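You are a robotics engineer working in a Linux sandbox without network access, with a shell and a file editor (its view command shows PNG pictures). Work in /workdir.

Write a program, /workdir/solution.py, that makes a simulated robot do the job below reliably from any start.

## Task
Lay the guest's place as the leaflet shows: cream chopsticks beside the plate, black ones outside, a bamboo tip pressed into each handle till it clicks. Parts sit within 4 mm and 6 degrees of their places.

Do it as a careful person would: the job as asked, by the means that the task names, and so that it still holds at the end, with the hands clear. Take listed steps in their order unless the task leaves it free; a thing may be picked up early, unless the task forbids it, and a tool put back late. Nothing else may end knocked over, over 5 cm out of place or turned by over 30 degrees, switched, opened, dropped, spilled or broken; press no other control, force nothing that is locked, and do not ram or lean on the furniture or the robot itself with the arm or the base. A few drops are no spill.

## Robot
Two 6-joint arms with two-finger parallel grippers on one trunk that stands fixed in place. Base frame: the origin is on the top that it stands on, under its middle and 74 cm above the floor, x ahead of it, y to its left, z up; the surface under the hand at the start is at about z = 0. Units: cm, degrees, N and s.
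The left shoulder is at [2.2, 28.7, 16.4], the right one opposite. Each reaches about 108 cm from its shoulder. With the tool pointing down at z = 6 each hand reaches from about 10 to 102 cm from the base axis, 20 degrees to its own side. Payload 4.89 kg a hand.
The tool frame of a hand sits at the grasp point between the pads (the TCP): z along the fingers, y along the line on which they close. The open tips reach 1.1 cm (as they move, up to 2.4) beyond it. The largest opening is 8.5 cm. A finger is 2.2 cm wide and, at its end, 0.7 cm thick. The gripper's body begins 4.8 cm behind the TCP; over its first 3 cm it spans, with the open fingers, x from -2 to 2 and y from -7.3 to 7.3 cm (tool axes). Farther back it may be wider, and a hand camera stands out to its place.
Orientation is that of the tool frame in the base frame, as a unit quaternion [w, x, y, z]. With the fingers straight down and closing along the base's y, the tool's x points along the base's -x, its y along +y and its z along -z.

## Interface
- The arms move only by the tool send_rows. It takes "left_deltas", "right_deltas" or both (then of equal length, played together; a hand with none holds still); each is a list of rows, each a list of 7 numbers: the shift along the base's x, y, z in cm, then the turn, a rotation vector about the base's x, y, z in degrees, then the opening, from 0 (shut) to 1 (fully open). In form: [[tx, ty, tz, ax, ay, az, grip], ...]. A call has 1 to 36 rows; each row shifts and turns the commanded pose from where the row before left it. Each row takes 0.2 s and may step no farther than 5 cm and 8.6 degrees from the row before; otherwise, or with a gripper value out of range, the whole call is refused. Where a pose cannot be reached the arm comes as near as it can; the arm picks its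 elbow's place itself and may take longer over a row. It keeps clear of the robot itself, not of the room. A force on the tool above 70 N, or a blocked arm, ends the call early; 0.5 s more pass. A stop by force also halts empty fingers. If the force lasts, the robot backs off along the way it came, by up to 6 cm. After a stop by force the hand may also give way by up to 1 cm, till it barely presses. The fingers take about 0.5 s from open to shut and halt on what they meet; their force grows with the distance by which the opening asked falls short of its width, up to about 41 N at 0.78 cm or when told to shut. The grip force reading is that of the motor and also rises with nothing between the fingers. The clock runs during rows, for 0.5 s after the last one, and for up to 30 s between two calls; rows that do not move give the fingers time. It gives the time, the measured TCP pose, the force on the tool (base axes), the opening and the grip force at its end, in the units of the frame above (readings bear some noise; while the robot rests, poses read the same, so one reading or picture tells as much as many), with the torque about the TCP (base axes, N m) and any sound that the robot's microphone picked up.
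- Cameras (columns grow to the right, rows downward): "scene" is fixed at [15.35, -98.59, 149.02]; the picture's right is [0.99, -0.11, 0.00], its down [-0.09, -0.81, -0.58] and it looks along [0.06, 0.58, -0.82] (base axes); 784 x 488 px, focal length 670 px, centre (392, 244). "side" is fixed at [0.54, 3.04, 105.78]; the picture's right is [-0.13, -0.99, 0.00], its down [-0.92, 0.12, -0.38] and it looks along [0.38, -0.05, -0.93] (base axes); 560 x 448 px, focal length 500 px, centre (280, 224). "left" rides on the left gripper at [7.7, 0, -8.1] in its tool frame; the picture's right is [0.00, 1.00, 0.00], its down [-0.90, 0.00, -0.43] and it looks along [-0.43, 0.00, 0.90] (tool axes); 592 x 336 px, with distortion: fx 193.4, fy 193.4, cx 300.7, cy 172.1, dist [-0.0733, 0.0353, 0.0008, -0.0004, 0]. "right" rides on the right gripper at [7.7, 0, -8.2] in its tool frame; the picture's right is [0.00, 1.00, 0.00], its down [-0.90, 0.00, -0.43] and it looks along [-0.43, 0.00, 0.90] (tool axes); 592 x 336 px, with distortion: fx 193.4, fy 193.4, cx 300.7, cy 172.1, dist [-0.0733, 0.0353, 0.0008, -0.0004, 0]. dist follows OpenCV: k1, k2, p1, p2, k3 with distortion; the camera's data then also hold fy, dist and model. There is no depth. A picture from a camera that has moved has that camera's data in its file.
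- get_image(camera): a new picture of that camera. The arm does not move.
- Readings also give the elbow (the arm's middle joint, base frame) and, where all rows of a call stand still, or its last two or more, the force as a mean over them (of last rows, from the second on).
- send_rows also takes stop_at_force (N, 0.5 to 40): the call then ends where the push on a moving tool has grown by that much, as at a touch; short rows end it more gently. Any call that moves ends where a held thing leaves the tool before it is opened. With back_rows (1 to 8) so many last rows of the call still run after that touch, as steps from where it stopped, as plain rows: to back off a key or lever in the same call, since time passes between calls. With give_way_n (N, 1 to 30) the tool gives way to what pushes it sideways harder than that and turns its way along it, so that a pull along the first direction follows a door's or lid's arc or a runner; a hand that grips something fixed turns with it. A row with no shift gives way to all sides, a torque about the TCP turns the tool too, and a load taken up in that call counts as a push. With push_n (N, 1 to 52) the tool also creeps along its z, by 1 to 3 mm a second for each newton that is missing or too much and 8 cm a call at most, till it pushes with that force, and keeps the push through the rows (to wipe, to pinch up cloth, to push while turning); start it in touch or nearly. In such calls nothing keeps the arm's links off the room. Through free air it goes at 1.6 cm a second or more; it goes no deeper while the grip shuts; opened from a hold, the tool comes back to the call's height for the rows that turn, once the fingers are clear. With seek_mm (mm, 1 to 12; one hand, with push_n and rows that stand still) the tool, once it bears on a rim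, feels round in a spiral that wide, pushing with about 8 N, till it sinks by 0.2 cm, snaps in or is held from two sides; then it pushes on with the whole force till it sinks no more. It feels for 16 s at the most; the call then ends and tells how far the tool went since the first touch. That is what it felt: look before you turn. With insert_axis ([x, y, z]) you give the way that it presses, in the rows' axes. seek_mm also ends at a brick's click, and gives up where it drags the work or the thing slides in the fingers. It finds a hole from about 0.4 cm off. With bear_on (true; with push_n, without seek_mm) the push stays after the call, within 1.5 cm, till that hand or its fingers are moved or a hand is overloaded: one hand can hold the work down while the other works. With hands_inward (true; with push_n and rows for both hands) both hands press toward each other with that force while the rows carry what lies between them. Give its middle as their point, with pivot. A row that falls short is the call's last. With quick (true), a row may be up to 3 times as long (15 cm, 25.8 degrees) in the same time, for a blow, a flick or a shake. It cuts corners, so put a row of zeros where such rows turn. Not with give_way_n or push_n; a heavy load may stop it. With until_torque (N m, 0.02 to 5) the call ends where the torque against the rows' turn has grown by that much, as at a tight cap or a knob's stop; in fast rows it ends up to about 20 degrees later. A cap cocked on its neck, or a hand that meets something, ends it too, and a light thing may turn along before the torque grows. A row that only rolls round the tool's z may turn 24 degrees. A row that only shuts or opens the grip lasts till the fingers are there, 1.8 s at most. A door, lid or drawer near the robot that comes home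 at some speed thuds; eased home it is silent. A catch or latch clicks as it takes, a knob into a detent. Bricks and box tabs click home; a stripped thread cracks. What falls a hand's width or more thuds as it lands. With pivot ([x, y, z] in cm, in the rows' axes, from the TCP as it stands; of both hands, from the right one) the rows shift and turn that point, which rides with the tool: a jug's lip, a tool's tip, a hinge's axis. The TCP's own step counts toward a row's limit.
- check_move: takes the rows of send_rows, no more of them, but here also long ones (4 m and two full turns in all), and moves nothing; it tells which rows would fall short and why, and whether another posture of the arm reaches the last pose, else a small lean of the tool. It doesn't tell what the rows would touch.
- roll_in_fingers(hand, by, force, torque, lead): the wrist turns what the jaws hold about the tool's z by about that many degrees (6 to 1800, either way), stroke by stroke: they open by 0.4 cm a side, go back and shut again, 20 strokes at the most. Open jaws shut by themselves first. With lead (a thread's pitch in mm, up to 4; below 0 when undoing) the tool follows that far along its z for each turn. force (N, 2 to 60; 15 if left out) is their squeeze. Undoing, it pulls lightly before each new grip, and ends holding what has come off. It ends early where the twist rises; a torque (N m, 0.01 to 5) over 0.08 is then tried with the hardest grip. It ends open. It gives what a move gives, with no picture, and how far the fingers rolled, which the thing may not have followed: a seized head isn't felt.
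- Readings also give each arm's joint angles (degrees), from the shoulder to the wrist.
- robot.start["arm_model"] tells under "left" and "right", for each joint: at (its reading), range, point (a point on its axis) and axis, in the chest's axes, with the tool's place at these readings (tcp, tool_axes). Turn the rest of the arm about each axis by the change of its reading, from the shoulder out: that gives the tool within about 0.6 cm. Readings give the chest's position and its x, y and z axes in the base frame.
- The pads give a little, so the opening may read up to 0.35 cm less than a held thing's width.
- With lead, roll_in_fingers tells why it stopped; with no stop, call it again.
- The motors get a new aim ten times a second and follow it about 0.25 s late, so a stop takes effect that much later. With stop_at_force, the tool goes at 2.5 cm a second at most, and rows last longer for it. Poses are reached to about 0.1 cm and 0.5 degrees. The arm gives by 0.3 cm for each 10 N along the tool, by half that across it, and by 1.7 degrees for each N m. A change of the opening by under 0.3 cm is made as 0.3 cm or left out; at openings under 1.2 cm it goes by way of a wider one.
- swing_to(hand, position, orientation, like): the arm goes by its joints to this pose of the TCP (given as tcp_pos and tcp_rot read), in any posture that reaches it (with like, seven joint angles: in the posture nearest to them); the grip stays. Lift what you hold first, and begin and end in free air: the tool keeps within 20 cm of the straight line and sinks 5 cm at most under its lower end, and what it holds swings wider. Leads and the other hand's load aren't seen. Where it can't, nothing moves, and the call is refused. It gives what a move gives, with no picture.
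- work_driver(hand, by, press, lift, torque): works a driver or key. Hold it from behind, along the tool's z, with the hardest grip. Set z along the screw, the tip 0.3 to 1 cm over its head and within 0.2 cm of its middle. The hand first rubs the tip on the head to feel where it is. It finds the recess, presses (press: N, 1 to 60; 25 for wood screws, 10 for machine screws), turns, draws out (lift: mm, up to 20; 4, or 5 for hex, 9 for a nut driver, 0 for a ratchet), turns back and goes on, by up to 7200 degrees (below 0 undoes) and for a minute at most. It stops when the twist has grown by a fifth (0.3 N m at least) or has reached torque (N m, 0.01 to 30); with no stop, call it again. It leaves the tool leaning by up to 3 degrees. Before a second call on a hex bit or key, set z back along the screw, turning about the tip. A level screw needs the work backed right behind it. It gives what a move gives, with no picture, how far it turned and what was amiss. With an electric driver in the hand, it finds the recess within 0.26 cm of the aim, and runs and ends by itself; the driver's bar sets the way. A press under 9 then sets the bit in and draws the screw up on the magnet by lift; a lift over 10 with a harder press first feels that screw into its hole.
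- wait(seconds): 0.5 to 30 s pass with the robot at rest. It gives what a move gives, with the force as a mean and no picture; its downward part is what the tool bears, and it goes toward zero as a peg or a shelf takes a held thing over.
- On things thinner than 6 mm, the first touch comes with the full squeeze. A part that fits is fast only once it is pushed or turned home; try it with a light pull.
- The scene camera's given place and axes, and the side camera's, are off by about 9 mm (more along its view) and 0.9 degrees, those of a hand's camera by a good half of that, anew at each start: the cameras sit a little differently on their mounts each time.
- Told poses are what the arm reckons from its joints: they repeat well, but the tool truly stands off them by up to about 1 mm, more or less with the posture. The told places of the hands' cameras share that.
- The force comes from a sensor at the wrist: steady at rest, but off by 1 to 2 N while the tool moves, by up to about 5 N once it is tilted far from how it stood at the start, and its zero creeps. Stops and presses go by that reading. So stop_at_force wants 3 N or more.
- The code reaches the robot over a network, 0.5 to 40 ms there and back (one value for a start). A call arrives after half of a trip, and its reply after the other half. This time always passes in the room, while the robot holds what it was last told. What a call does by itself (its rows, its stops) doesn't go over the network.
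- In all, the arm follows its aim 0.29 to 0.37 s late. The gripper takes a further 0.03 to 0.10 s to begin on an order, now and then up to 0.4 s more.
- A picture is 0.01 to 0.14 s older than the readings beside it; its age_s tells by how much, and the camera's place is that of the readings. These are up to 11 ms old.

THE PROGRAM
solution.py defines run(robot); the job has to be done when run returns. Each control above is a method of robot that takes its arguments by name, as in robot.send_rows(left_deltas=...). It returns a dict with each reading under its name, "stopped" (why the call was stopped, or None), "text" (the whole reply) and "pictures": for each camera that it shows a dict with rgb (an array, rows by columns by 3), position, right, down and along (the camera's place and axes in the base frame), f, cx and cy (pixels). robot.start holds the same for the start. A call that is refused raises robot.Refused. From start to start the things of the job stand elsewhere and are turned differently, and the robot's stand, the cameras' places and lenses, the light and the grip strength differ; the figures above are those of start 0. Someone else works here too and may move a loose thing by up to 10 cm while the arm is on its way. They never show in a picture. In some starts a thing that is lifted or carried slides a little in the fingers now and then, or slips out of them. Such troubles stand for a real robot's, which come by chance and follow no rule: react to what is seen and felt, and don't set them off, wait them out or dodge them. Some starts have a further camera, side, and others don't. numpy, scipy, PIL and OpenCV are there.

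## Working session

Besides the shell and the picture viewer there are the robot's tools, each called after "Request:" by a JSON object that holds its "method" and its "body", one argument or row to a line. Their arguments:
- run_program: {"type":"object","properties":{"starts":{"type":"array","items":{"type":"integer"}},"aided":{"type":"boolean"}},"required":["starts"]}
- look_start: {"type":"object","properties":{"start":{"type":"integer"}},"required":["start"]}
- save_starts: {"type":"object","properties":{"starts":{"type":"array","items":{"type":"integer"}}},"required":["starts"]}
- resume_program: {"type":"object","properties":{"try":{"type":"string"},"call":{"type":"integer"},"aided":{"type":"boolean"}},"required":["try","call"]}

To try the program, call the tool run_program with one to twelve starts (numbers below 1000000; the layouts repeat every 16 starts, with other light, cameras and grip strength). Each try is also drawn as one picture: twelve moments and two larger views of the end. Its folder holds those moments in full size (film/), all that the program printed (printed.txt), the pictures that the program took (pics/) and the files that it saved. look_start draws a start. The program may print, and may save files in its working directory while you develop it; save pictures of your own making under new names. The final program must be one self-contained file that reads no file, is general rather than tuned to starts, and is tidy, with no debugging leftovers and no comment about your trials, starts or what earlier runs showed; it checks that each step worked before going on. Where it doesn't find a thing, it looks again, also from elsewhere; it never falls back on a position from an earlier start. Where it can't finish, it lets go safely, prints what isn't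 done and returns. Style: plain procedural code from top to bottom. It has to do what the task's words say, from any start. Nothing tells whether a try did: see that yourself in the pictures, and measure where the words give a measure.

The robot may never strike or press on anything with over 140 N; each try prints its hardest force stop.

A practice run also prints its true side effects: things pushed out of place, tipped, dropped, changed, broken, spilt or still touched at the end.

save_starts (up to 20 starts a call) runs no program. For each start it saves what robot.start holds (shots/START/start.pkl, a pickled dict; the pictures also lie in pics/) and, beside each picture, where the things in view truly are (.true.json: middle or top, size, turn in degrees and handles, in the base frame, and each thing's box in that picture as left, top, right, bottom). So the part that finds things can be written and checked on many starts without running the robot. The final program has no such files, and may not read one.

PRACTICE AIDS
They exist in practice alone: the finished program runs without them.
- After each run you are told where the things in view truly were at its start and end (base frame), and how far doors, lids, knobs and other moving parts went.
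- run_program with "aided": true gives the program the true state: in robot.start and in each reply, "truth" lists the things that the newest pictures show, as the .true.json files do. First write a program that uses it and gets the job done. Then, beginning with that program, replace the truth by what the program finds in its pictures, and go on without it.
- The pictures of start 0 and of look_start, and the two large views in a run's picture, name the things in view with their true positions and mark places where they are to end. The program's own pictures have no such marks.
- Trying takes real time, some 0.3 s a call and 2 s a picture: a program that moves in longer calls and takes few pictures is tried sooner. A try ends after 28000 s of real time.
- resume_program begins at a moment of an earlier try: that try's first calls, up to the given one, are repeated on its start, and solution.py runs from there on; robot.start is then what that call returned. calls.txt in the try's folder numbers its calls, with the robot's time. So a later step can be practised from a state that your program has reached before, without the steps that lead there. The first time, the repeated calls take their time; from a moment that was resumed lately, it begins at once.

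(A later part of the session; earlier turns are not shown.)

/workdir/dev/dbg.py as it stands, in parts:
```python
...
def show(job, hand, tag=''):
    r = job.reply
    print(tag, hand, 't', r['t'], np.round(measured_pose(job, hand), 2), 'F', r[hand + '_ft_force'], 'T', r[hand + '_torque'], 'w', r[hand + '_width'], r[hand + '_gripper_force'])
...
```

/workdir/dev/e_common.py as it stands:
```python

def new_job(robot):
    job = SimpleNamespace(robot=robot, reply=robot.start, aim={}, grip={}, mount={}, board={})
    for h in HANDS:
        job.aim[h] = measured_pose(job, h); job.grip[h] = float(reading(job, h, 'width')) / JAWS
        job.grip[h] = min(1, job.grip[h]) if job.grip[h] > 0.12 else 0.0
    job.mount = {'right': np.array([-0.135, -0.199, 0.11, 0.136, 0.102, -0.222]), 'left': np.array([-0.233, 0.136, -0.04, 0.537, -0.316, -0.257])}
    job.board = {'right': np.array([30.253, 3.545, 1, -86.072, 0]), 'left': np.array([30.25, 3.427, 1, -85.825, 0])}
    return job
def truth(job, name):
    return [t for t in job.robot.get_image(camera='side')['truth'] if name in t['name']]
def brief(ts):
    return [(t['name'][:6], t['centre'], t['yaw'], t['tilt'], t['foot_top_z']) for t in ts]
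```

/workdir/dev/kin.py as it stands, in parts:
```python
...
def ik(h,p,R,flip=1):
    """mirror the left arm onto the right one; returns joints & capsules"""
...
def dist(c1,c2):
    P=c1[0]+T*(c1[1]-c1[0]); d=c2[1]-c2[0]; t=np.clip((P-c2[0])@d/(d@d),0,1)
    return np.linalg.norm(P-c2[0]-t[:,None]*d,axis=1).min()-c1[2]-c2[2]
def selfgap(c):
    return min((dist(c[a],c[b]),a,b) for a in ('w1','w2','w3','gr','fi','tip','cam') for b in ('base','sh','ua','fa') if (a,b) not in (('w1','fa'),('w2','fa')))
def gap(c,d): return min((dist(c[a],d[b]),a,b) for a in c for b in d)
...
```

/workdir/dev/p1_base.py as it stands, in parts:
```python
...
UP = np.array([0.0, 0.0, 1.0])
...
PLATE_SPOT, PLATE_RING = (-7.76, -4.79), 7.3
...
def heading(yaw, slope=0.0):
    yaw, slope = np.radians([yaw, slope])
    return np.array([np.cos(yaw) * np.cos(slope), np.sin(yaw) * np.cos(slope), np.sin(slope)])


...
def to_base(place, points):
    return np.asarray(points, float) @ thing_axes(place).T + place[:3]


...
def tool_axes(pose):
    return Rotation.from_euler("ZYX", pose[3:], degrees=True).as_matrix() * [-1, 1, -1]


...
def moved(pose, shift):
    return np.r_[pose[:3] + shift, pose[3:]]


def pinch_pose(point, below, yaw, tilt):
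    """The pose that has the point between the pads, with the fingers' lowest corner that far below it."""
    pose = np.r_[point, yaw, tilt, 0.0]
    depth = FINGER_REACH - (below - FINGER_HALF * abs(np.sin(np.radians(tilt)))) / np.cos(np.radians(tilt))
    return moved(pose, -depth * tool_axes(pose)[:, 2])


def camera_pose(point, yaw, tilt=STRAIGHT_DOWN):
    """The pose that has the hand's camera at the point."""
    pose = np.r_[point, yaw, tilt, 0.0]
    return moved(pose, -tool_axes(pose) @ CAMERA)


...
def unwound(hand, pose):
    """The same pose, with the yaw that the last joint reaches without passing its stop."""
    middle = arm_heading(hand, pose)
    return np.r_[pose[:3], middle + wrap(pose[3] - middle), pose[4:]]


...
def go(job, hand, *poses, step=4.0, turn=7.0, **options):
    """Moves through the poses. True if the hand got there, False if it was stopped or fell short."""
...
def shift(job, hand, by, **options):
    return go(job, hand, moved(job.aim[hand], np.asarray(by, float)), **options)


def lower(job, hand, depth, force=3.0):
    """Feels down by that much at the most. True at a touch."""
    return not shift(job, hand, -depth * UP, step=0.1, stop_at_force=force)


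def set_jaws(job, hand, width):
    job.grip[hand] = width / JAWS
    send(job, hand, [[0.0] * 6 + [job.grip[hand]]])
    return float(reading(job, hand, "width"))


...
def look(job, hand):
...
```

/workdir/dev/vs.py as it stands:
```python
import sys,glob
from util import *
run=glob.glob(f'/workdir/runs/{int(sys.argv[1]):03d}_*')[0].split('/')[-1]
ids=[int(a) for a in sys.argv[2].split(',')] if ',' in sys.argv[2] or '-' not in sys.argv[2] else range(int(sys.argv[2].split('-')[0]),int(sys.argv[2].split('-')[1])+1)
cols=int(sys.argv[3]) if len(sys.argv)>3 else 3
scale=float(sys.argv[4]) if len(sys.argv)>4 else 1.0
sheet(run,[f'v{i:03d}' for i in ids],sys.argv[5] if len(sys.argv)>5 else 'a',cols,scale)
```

View /workdir/view/a.png

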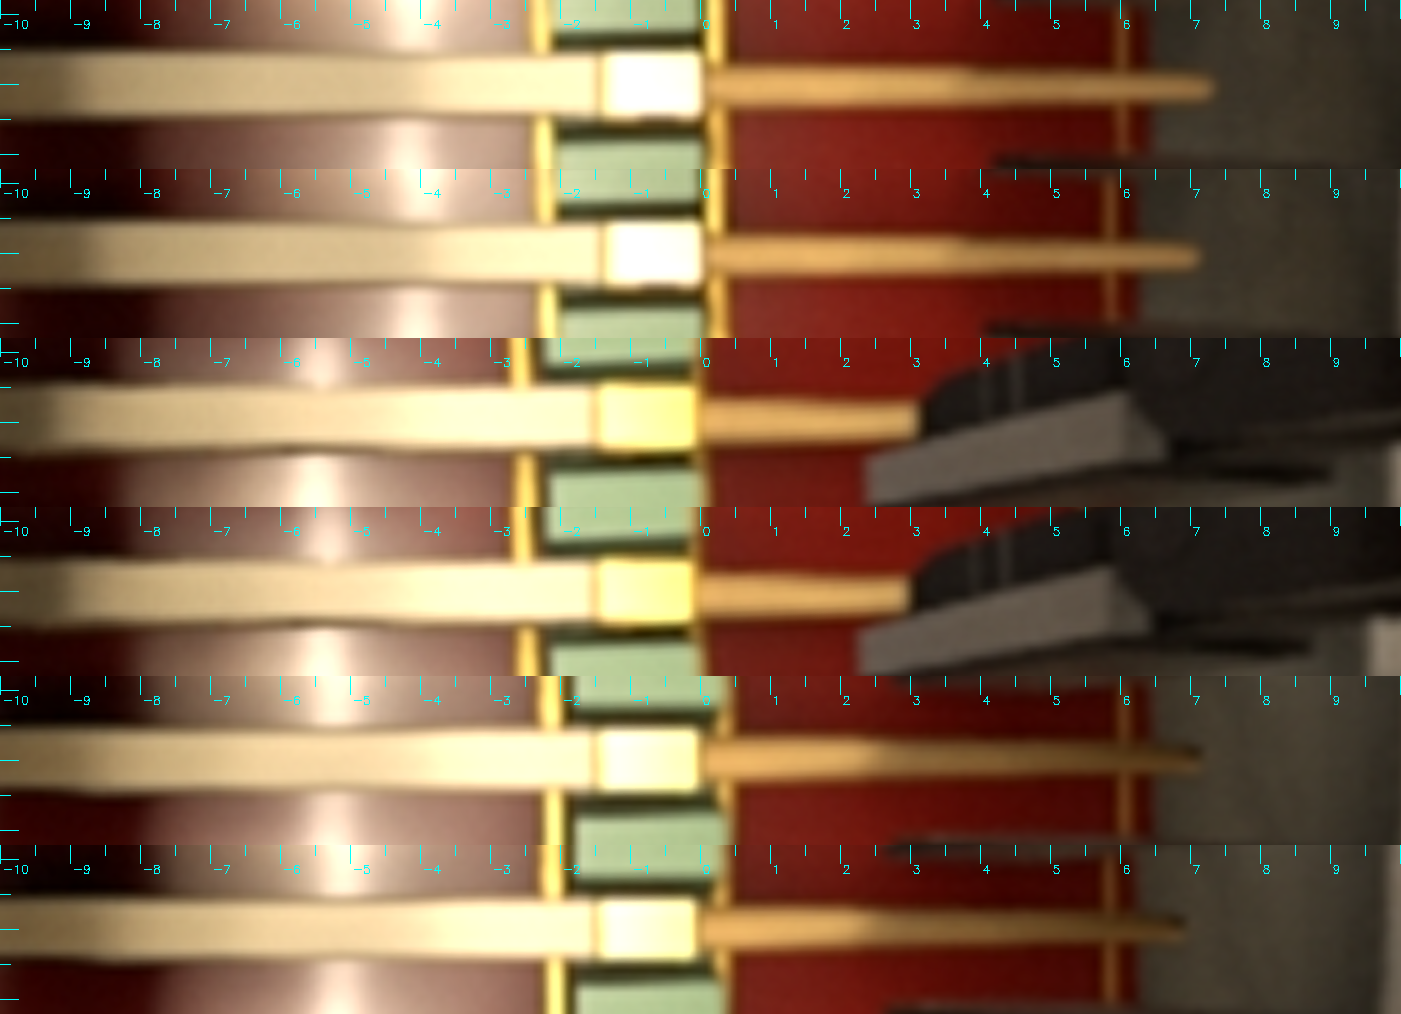

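Request:
{"method": "resume_program", "body": {
  "try": "013_start0",
  "call": 238,
  "aided": true
}}

```text
start 0: the program ran to its end; ended at 316 s after 72 calls; force stops 0; side effects: none; picture: runs/014_start0/film.png
truly, at the start (base frame, cm): lacquer place board middle [30.2, 3.4, 0.7], turned -86.0 degrees; chopstick rest middle [26.2, 43.2, 1.4], turned -93.0 degrees; bone plate middle [43.0, 39.0, 1.7], turned -93.0 degrees; handleless cup middle [30.4, 32.0, 3.1], turned -93.0 degrees; cream chopstick handle middle [25.9, -22.2, 2.2], turned -87.0 degrees; cream chopstick handle middle [26.2, -27.2, 2.2], turned -87.0 degrees; black chopstick handle middle [26.4, -32.2, 2.2], turned -87.0 degrees; black chopstick handle middle [26.7, -37.2, 2.2], turned -87.0 degrees; bamboo tip middle [41.0, -21.5, 2.0], turned -87.0 degrees; bamboo tip middle [41.3, -26.5, 2.0], turned -87.0 degrees; bamboo tip middle [41.5, -31.4, 2.0], turned -87.0 degrees; bamboo tip middle [41.8, -36.5, 2.0], turned -87.0 degrees; place setting leaflet middle [58.6, 3.5, 13.3], turned -90.0 degrees; china tray middle [37.0, 39.4, 0.7], turned -93.0 degrees; chopstick tray middle [32.2, -29.4, 1.1], turned -87.0 degrees
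truly, at the end (base frame, cm): lacquer place board middle [29.8, 3.3, 0.7], turned -86.0 degrees; chopstick rest middle [35.9, -4.6, 1.9], turned -86.0 degrees; bone plate middle [43.0, 39.0, 1.7], turned -93.0 degrees; handleless cup middle [37.4, 11.6, 3.6], turned -93.0 degrees; cream chopstick handle middle [28.4, -0.3, 2.0], turned -88.0 degrees; cream chopstick handle middle [28.3, -3.1, 2.0], turned -87.0 degrees; black chopstick handle middle [28.7, -6.6, 2.0], turned -89.0 degrees; black chopstick handle middle [28.9, -9.4, 2.0], turned -87.0 degrees; bamboo tip middle [39.6, 0.0, 2.8], turned -87.0 degrees; bamboo tip middle [39.4, -2.5, 2.8], turned -85.0 degrees; bamboo tip middle [41.5, -31.3, 2.0], turned -87.0 degrees; bamboo tip middle [41.7, -36.4, 2.0], turned -87.0 degrees; china tray middle [37.0, 39.4, 0.7], turned -93.0 degrees; place setting leaflet middle [58.6, 3.5, 13.3], turned -90.0 degrees; red napkin middle [51.5, -83.8, 2.3], its own corners [[47.6, -81.2, 0.1], [51.3, -93.6, 0.1], [55.9, -82.3, 3.9], [54.9, -72.1, 0.4]], 18% lying open; chopstick tray middle [32.2, -29.3, 1.1], turned -87.0 degrees
  [v000 left ]
[30.41 31.94  3.1   0.    0.  ] 0.9777777777777777
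[30.41 31.94  4.3   0.    0.    0.  ]
  [v001 left ]
pre left t 297.7 [30.4  32.    4.32 -0.34 -0.11 -0.11] F [-0.2, 0.1, 0.6] T [-0.03, -0.01, -0.01] w 8.51 0.1
grip left t 299.5 [30.41 32.    4.37 -0.34 -0.11 -0.11] F [-0.5, -0.5, 3.1] T [0.03, 0.06, 0.0] w 5.51 41.1
  [v002 left ]
  [v003 left ]
[('handle', [30.3, 31.9, 9.0], -93.0, 0, [6.4, 11.7])]
  [v004 left ]
  >> 307.7 left stopped in row 9 (left hand): touch
down left t 307.7 [37.44 11.63  4.88 -0.34 -0.23 -0.11] F [0.2, -0.2, 0.3] T [0.02, 0.04, 0.0] w 5.51 40.3
[37.46 11.57  4.8   0.    0.    0.  ]
  [v005 left ]
[('handle', [37.4, 11.6, 3.6], -93.0, 0, [1.0, 6.2])]
  [v006 left ]
[43.06 39.03  1.7   0.    0.  ] 1.0
-180 1 False True | -180 -1 False False | 
-150 1 False False | -150 -1 False False | 
-120 1 True True | -120 -1 False True | 
-90 1 True True | -90 -1 True True | 
-60 1 True True | -60 -1 True True | 
-30 1 True True | -30 -1 True True | 
0 1 True True | 0 -1 True True | 
30 1 True True | 30 -1 True True | 
60 1 True True | 60 -1 True True | 
90 1 True False | 90 -1 True False | 
120 1 True False | 120 -1 True False | 
150 1 False False | 150 -1 False False |
```

```bash
cd /workdir; cd dev; python3 vs.py 14 0-6 3 1.0; tail -52 ../runs/014_start0/calls.txt | head -5
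```

```text
259 310.8 s get_image
260 313.1 s send_rows
261 313.1 s get_image
262 314.4 s send_rows
263 314.5 s check_move
```

View /workdir/view/a.png

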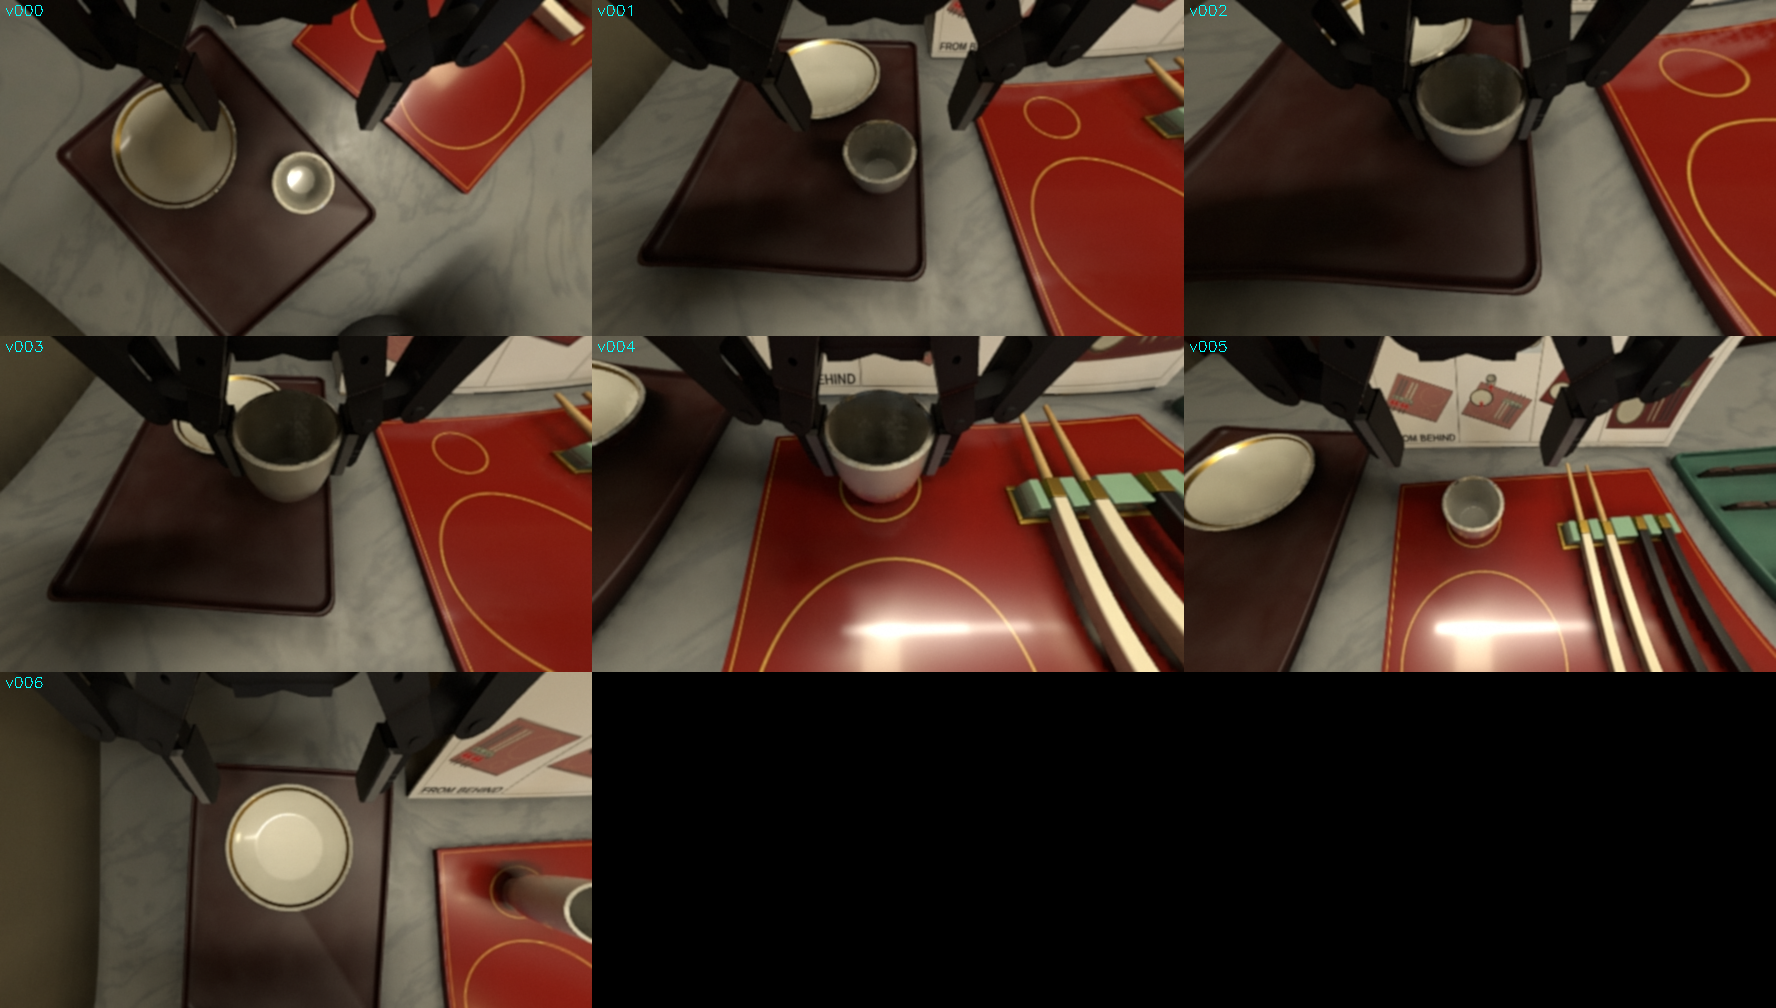

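```bash
cd /workdir/dev; cat > e13.py <<'EOF'
def rim_pose(centre, out, elev, side=1, depth=1.5):
    """out: bearing from the plate's middle to the hand"""
    rim = centre + 6.9 * heading(out) + 1.0 * UP
    pose = np.r_[rim - depth * heading(out, elev), out + 90 * side, 0, side * (90 - elev)]
    if tool_axes(pose)[:, 2] @ heading(out) > 0: pose[5] *= -1
    return moved(pose, -2.4 * tool_axes(pose)[:, 2])
def run(robot):
    job = new_job(robot); h = 'left'
    b = np.array([29.85, 3.25, 1, -85.97, 0])
    plate = np.array([43.06, 39.03, 1.7, 0, 0])
    side = 1; E = 36
    g = rim_pose(plate[:3], -95, E, side); z = tool_axes(g)[:, 2]; print(g)
    go(job, h, moved(g, -3 * z + 8 * UP), moved(g, -3 * z)); show(job, h, 'near'); look(job, h)
    go(job, h, g, step=0.25, stop_at_force=5); show(job, h, 'pre'); look(job, h)
    set_jaws(job, h, 0); show(job, h, 'grip'); look(job, h); print(brief(truth(job, 'plate')))
    shift(job, h, 2 * UP, step=0.3); show(job, h, 'up');  print(brief(truth(job, 'plate')))
    shift(job, h, 7 * UP, step=1); look(job, h); print(brief(truth(job, 'plate')))
    p = rim_pose(to_base(b, [*PLATE_SPOT, 1.2]), 60, E, side); print(p, unwound(h, p), unwound(h, g))
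    go(job, h, moved(g, [-8, -8, 18]), step=2, turn=5); go(job, h, moved(p, 18 * UP), step=2, turn=5); go(job, h, moved(p, 2 * UP), step=1.5); look(job, h); print(brief(truth(job, 'plate'))); show(job, h, 'over')
    lower(job, h, 2.4); show(job, h, 'down'); print(brief(truth(job, 'plate')))
    set_jaws(job, h, 1.8); show(job, h, 'open'); print(brief(truth(job, 'plate'))); look(job, h)
    shift(job, h, -3 * tool_axes(p)[:, 2], step=0.5); show(job, h, 'out'); shift(job, h, 10 * UP)
    print(brief(truth(job, 'plate')), to_base(b, [*PLATE_SPOT, 1.2]))
    set_jaws(job, h, 8.5); go(job, h, camera_pose(to_base(b, [-7.76, 0, 25]), 0)); look(job, h)
EOF
cat p1_base.py p2_board.py p3_things.py dbg.py e_common.py e13.py > ../solution.py
```

```text
(no output)
```

Request:
{"method": "resume_program", "body": {
  "try": "014_start0",
  "call": 262,
  "aided": true
}}

```text
start 0: the program ran to its end; ended at 355 s after 28 calls; force stops 0; side effects: none; picture: runs/015_start0/film.png
truly, at the start (base frame, cm): lacquer place board middle [30.2, 3.4, 0.7], turned -86.0 degrees; chopstick rest middle [26.2, 43.2, 1.4], turned -93.0 degrees; bone plate middle [43.0, 39.0, 1.7], turned -93.0 degrees; handleless cup middle [30.4, 32.0, 3.1], turned -93.0 degrees; cream chopstick handle middle [25.9, -22.2, 2.2], turned -87.0 degrees; cream chopstick handle middle [26.2, -27.2, 2.2], turned -87.0 degrees; black chopstick handle middle [26.4, -32.2, 2.2], turned -87.0 degrees; black chopstick handle middle [26.7, -37.2, 2.2], turned -87.0 degrees; bamboo tip middle [41.0, -21.5, 2.0], turned -87.0 degrees; bamboo tip middle [41.3, -26.5, 2.0], turned -87.0 degrees; bamboo tip middle [41.5, -31.4, 2.0], turned -87.0 degrees; bamboo tip middle [41.8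, -36.5, 2.0], turned -87.0 degrees; place setting leaflet middle [58.6, 3.5, 13.3], turned -90.0 degrees; china tray middle [37.0, 39.4, 0.7], turned -93.0 degrees; chopstick tray middle [32.2, -29.4, 1.1], turned -87.0 degrees
truly, at the end (base frame, cm): lacquer place board middle [29.8, 3.3, 0.7], turned -86.0 degrees; chopstick rest middle [35.9, -4.6, 1.9], turned -86.0 degrees; bone plate middle [24.6, 10.7, 2.2], turned 61.0 degrees; handleless cup middle [37.4, 11.6, 3.6], turned -93.0 degrees; cream chopstick handle middle [28.4, -0.3, 2.0], turned -88.0 degrees; cream chopstick handle middle [28.3, -3.1, 2.0], turned -87.0 degrees; black chopstick handle middle [28.7, -6.6, 2.0], turned -89.0 degrees; black chopstick handle middle [28.9, -9.4, 2.0], turned -87.0 degrees; bamboo tip middle [39.6, 0.0, 2.8], turned -87.0 degrees; bamboo tip middle [39.4, -2.5, 2.8], turned -85.0 degrees; bamboo tip middle [41.5, -31.3, 2.0], turned -87.0 degrees; bamboo tip middle [41.7, -36.4, 2.0], turned -87.0 degrees; place setting leaflet middle [58.6, 3.5, 13.3], turned -90.0 degrees; china tray middle [37.0, 39.4, 0.7], turned -93.0 degrees; red napkin middle [51.5, -83.8, 2.3], its own corners [[47.6, -81.2, 0.1], [51.3, -93.6, 0.1], [55.9, -82.3, 3.9], [54.9, -72.1, 0.4]], 18% lying open; chopstick tray middle [32.2, -29.3, 1.1], turned -87.0 degrees
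[42.4  31.43  3.23 -5.    0.   54.  ]
near left t 317.4 [42.17 29.02  5.02 -4.97  0.09 54.05] F [0.0, -0.9, 0.4] T [0.11, -0.1, 0.05] w 1.85 0.0
  [v000 left ]
pre left t 320.7 [42.47 31.39  3.23 -4.97  0.08 53.9 ] F [-0.9, -3.3, 3.0] T [0.04, -0.11, 0.02] w 1.85 0.1
  [v001 left ]
grip left t 321.9 [42.48 31.53  3.29 -4.87 -0.2  54.47] F [-0.7, 1.8, 5.2] T [0.35, -0.26, 0.08] w 0.49 38.4
  [v002 left ]
[('bone p', [43.0, 39.0, 1.7], -93.0, 0, [0.5, 2.9])]
up left t 324.1 [42.45 31.48  5.22 -5.02 -0.02 53.9 ] F [-0.5, -0.7, -0.8] T [-0.07, -0.14, -0.02] w 0.49 38.2
[('bone p', [43.0, 38.9, 3.5], -94.0, 2, [2.0, 4.9])]
  [v003 left ]
[('bone p', [43.0, 38.9, 10.4], -94.0, 2, [9.0, 11.9])]
[ 28.34  17.26   3.73 150.     0.    54.  ] [ 28.34  17.26   3.73 150.     0.    54.  ] [42.4  31.43  3.23 -5.    0.   54.  ]
  [v004 left ]
[('bone p', [24.6, 10.7, 4.1], 61.0, 2, [2.6, 5.6])]
over left t 338.5 [ 28.33  17.24   5.87 150.03   0.19  54.03] F [0.6, 0.1, -1.6] T [0.04, 0.09, -0.11] w 0.49 38.2
  >> 343.4 left stopped in row 22 (left hand): touch
down left t 343.4 [ 28.29  17.26   3.96 149.94   0.08  54.43] F [0.1, -0.5, -1.7] T [0.03, 0.05, -0.07] w 0.49 38.0
[('bone p', [24.6, 10.7, 2.3], 61.0, 1, [0.9, 3.6])]
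open left t 344.6 [ 28.29  17.26   3.95 149.94   0.08  54.43] F [0.2, -0.5, -0.1] T [0.0, 0.1, -0.11] w 1.82 0.0
[('bone p', [24.6, 10.7, 2.2], 61.0, 0, [1.0, 3.4])]
  [v005 left ]
out left t 346.6 [ 29.45  19.33   5.72 150.09   0.13  54.42] F [1.2, -0.6, -0.3] T [-0.04, 0.2, -0.21] w 1.82 0.1
[('bone p', [24.6, 10.7, 2.2], 61.0, 0, [1.0, 3.4])] [24.53 10.65  2.2 ]
  [v006 left ]
```

```bash
cd /workdir; head -12 runs/015_start0/printed.txt | cut -c1-200; cd dev; python3 vs.py 15 0-6 3 1.0
```

```text
[42.4  31.43  3.23 -5.    0.   54.  ]
near left t 317.4 [42.17 29.02  5.02 -4.97  0.09 54.05] F [0.0, -0.9, 0.4] T [0.11, -0.1, 0.05] w 1.85 0.0
  [v000 left ]
pre left t 320.7 [42.47 31.39  3.23 -4.97  0.08 53.9 ] F [-0.9, -3.3, 3.0] T [0.04, -0.11, 0.02] w 1.85 0.1
  [v001 left ]
grip left t 321.9 [42.48 31.53  3.29 -4.87 -0.2  54.47] F [-0.7, 1.8, 5.2] T [0.35, -0.26, 0.08] w 0.49 38.4
  [v002 left ]
[('bone p', [43.0, 39.0, 1.7], -93.0, 0, [0.5, 2.9])]
up left t 324.1 [42.45 31.48  5.22 -5.02 -0.02 53.9 ] F [-0.5, -0.7, -0.8] T [-0.07, -0.14, -0.02] w 0.49 38.2
[('bone p', [43.0, 38.9, 3.5], -94.0, 2, [2.0, 4.9])]
  [v003 left ]
[('bone p', [43.0, 38.9, 10.4], -94.0, 2, [9.0, 11.9])]
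```

View /workdir/view/a.png

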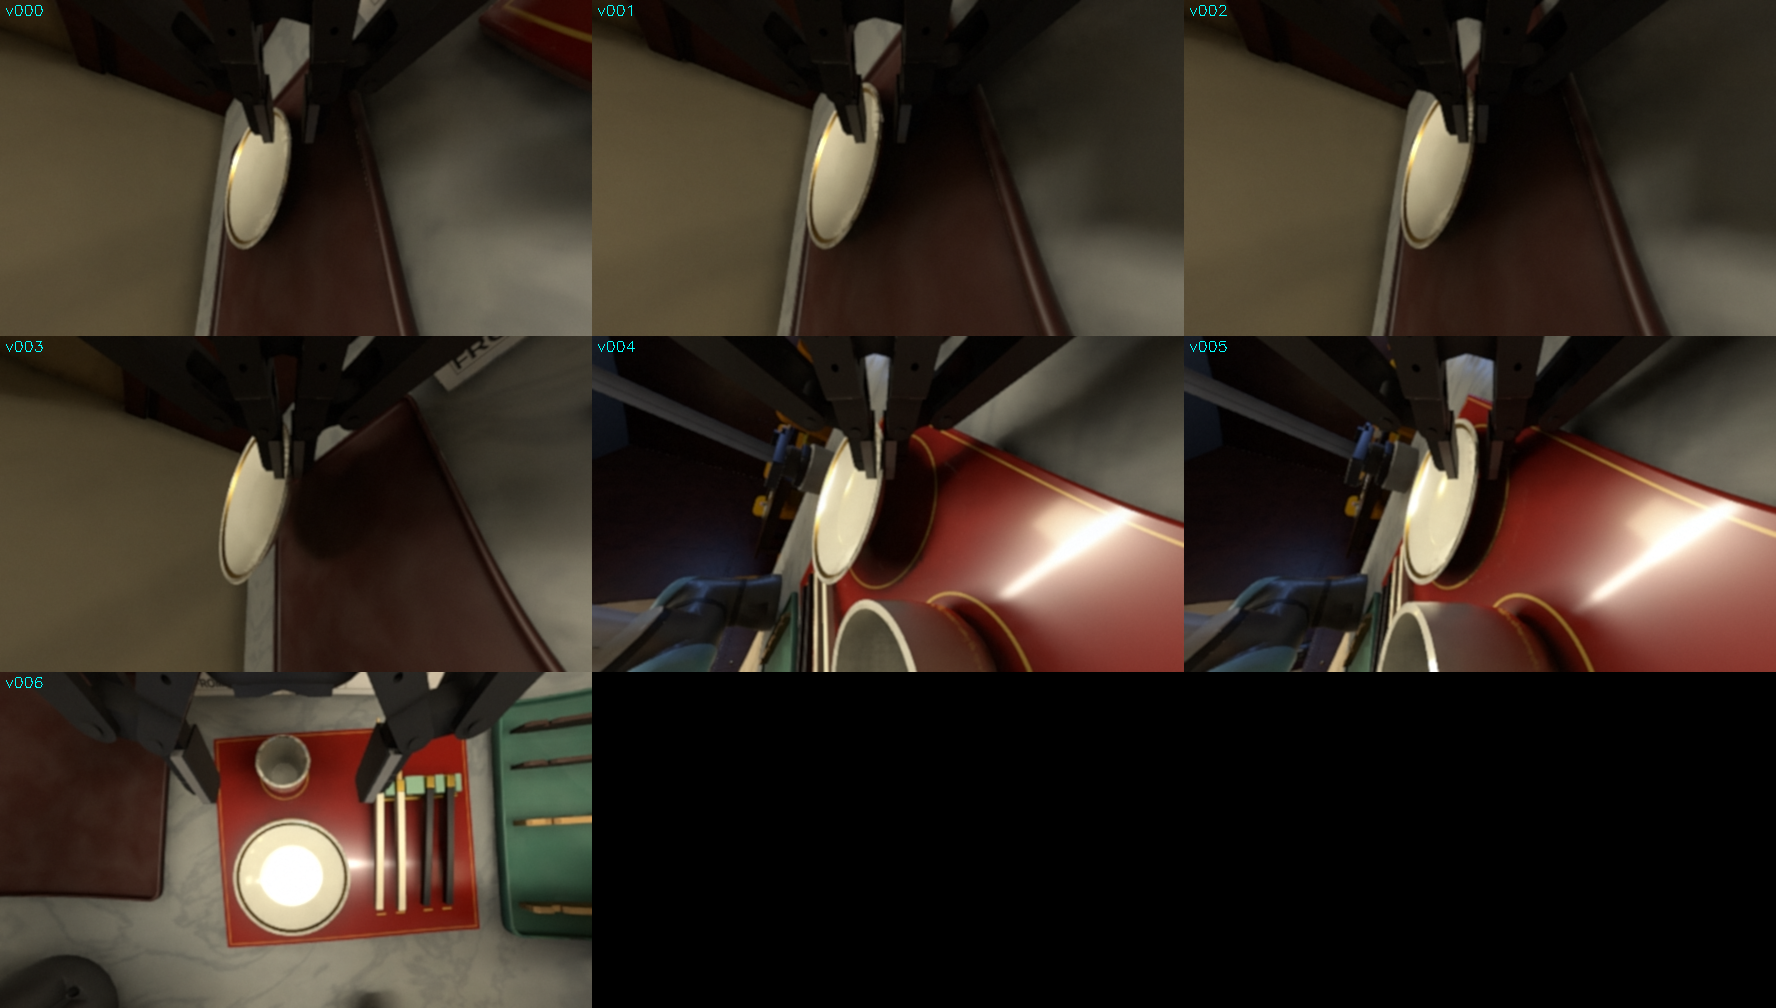

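```bash
cd /workdir/dev; cat > t6.py <<'EOF'
from dv import *
import kin
def caps(h,p):
    r=kin.ik(h,p[:3],tool_axes(p))
    if r is None or r[0][2]>158: return None
    return r[1]
pole=(np.array([2,0,10.]),np.array([-10,0,70.]),4.0); clamp=(np.array([2,0,6.]),np.array([8,0,6.]),4.5)
def room(c): return min(min(kin.dist(c[k],pole),kin.dist(c[k],clamp)) for k in c if k not in ('base','sh'))
for cx,cy in ((30,0),(31,9),(37,3)):
  print(cx,cy)
  for phi in range(-180,180,20):
    b=np.array([cx,cy,1,phi-90,0.]); row=[]
    for T,H in (('right','left'),('left','right')):
        for flip,tilt in ((0,-8),(0,-20),(180,22)):
            worst=99
            for u in (3.7,12.7):
                hd=np.r_[to_base(b,[u,-2.25,1.04]),phi,4.1]
                hp=pinch_pose(to_base(hd,[-2.5,0,0]),0.65,phi+flip,tilt); tp=pinch_pose(to_base(hd,[11.3,0,0]),1.05,phi,16)
                a,c=caps(T,tp),caps(H,hp)
                worst=min(worst,-9 if a is None or c is None else min(kin.gap(a,c)[0],kin.selfgap(a)[0]+2,kin.selfgap(c)[0]+2,room(a),room(c)))
            row.append(worst)
    print(phi,np.round(row,1))
EOF
python3 t6.py
```

```text
30 0
-180 [3.1 3.1 1.7 4.2 4.2 1.7]
-160 [0.4 0.4 0.4 3.2 3.2 1.7]
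-140 [-0.1 -0.1 -0.1 -0.9 -0.1 -0.1]
-120 [-2.2 -2.2 -2.2 -7.7 -5.4 -4.6]
-100 [ 2.8  2.8  1.7 -7.1 -7.8 -6.8]
-80 [-0.5  0.1  0.2 -6.5 -6.9 -6.5]
-60 [-0.2 -1.5 -1.7 -6.4 -5.2 -4.5]
-40 [-0.1 -2.6  1.6 -0.1 -2.6  1.4]
-20 [ 2.6 -0.1  0.8  2.6 -0.1  1.7]
0 [3.5 0.8 1.7 3.5 0.8 1.7]
20 [4.8 5.  1.7 4.8 5.  1.7]
40 [ 0.1 -0.1  0.2  4.8  7.2  1.7]
60 [-5.7 -4.8 -4.   4.8  7.2  1.7]
80 [-6.5 -6.9 -6.8  4.8  7.2  1.7]
100 [-7.3 -7.9 -7.8  4.8  7.2  1.7]
120 [-7.9 -5.2 -4.3  4.8  7.2  1.7]
140 [-2.3 -1.2 -0.6  4.8  7.2  1.7]
160 [4.5 4.5 1.7 4.8 5.7 1.7]
31 9
-180 [ 3.5  2.   1.7 -9.  -9.  -9. ]
-160 [2.3 2.3 1.7 4.8 6.6 1.7]
-140 [-0.2 -0.2 -0.2  1.8  3.1  1.7]
-120 [ 1.8  1.8  1.7 -7.1 -5.7 -4.8]
-100 [-0.7 -9.  -9.  -7.4 -6.9 -6. ]
-80 [ 3.6 -9.  -9.  -6.7 -7.4 -7.2]
-60 [ 1.8  2.3 -9.  -6.8 -5.9 -5.3]
-40 [ 1.6  0.5  0.3 -0.3 -0.9 -0.7]
-20 [ 1.1 -1.4  1.7  1.1 -1.4  1.7]
0 [4.3 1.6 1.7 4.3 1.6 1.7]
20 [4.8 2.9 1.7 4.8 2.9 1.7]
40 [2.7 2.6 1.7 4.8 6.6 1.7]
60 [-3.4 -3.7 -3.3  4.8  7.2  1.7]
80 [-7.5 -6.2 -5.8  4.8  7.2  1.7]
100 [-6.9 -7.5 -7.4  4.8  7.2  1.7]
120 [-7.6 -6.2 -5.3  4.8  6.7  1.7]
140 [-4.8 -3.  -2.2 -9.  -9.  -9. ]
160 [ 1.9  3.6  1.7 -9.  -9.  -9. ]
37 3
-180 [4.8 7.2 1.7 4.8 7.2 1.7]
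-160 [4.8 5.4 1.7 4.8 7.2 1.7]
-140 [4.8 5.6 1.7 1.4 2.6 1.7]
-120 [ 3.1  3.1  1.7 -7.1 -5.6 -4.7]
-100 [ 4.8  5.5  1.7 -7.2 -7.9 -7. ]
-80 [ 4.8  7.   1.7 -6.5 -7.  -6.9]
-60 [ 4.8  4.4  1.7 -5.6 -5.1 -4.4]
-40 [4.4 2.4 1.7 2.3 1.9 1.7]
-20 [4.8 4.1 1.7 4.8 4.1 1.7]
0 [4.8 6.7 1.7 4.8 6.7 1.7]
20 [4.8 7.2 1.7 4.8 7.2 1.7]
40 [1.6 1.9 1.7 4.8 7.2 1.7]
60 [-4.5 -4.  -3.4  4.8  7.2  1.7]
80 [-7.  -6.6 -6.4  4.8  7.2  1.7]
100 [-7.3 -7.7 -7.6  4.8  7.2  1.7]
120 [-7.8 -4.8 -4.   4.8  7.2  1.7]
140 [-2.5 -0.7 -0.1  4.8  7.2  1.7]
160 [4.4 6.4 1.7 4.8 7.2 1.7]
```

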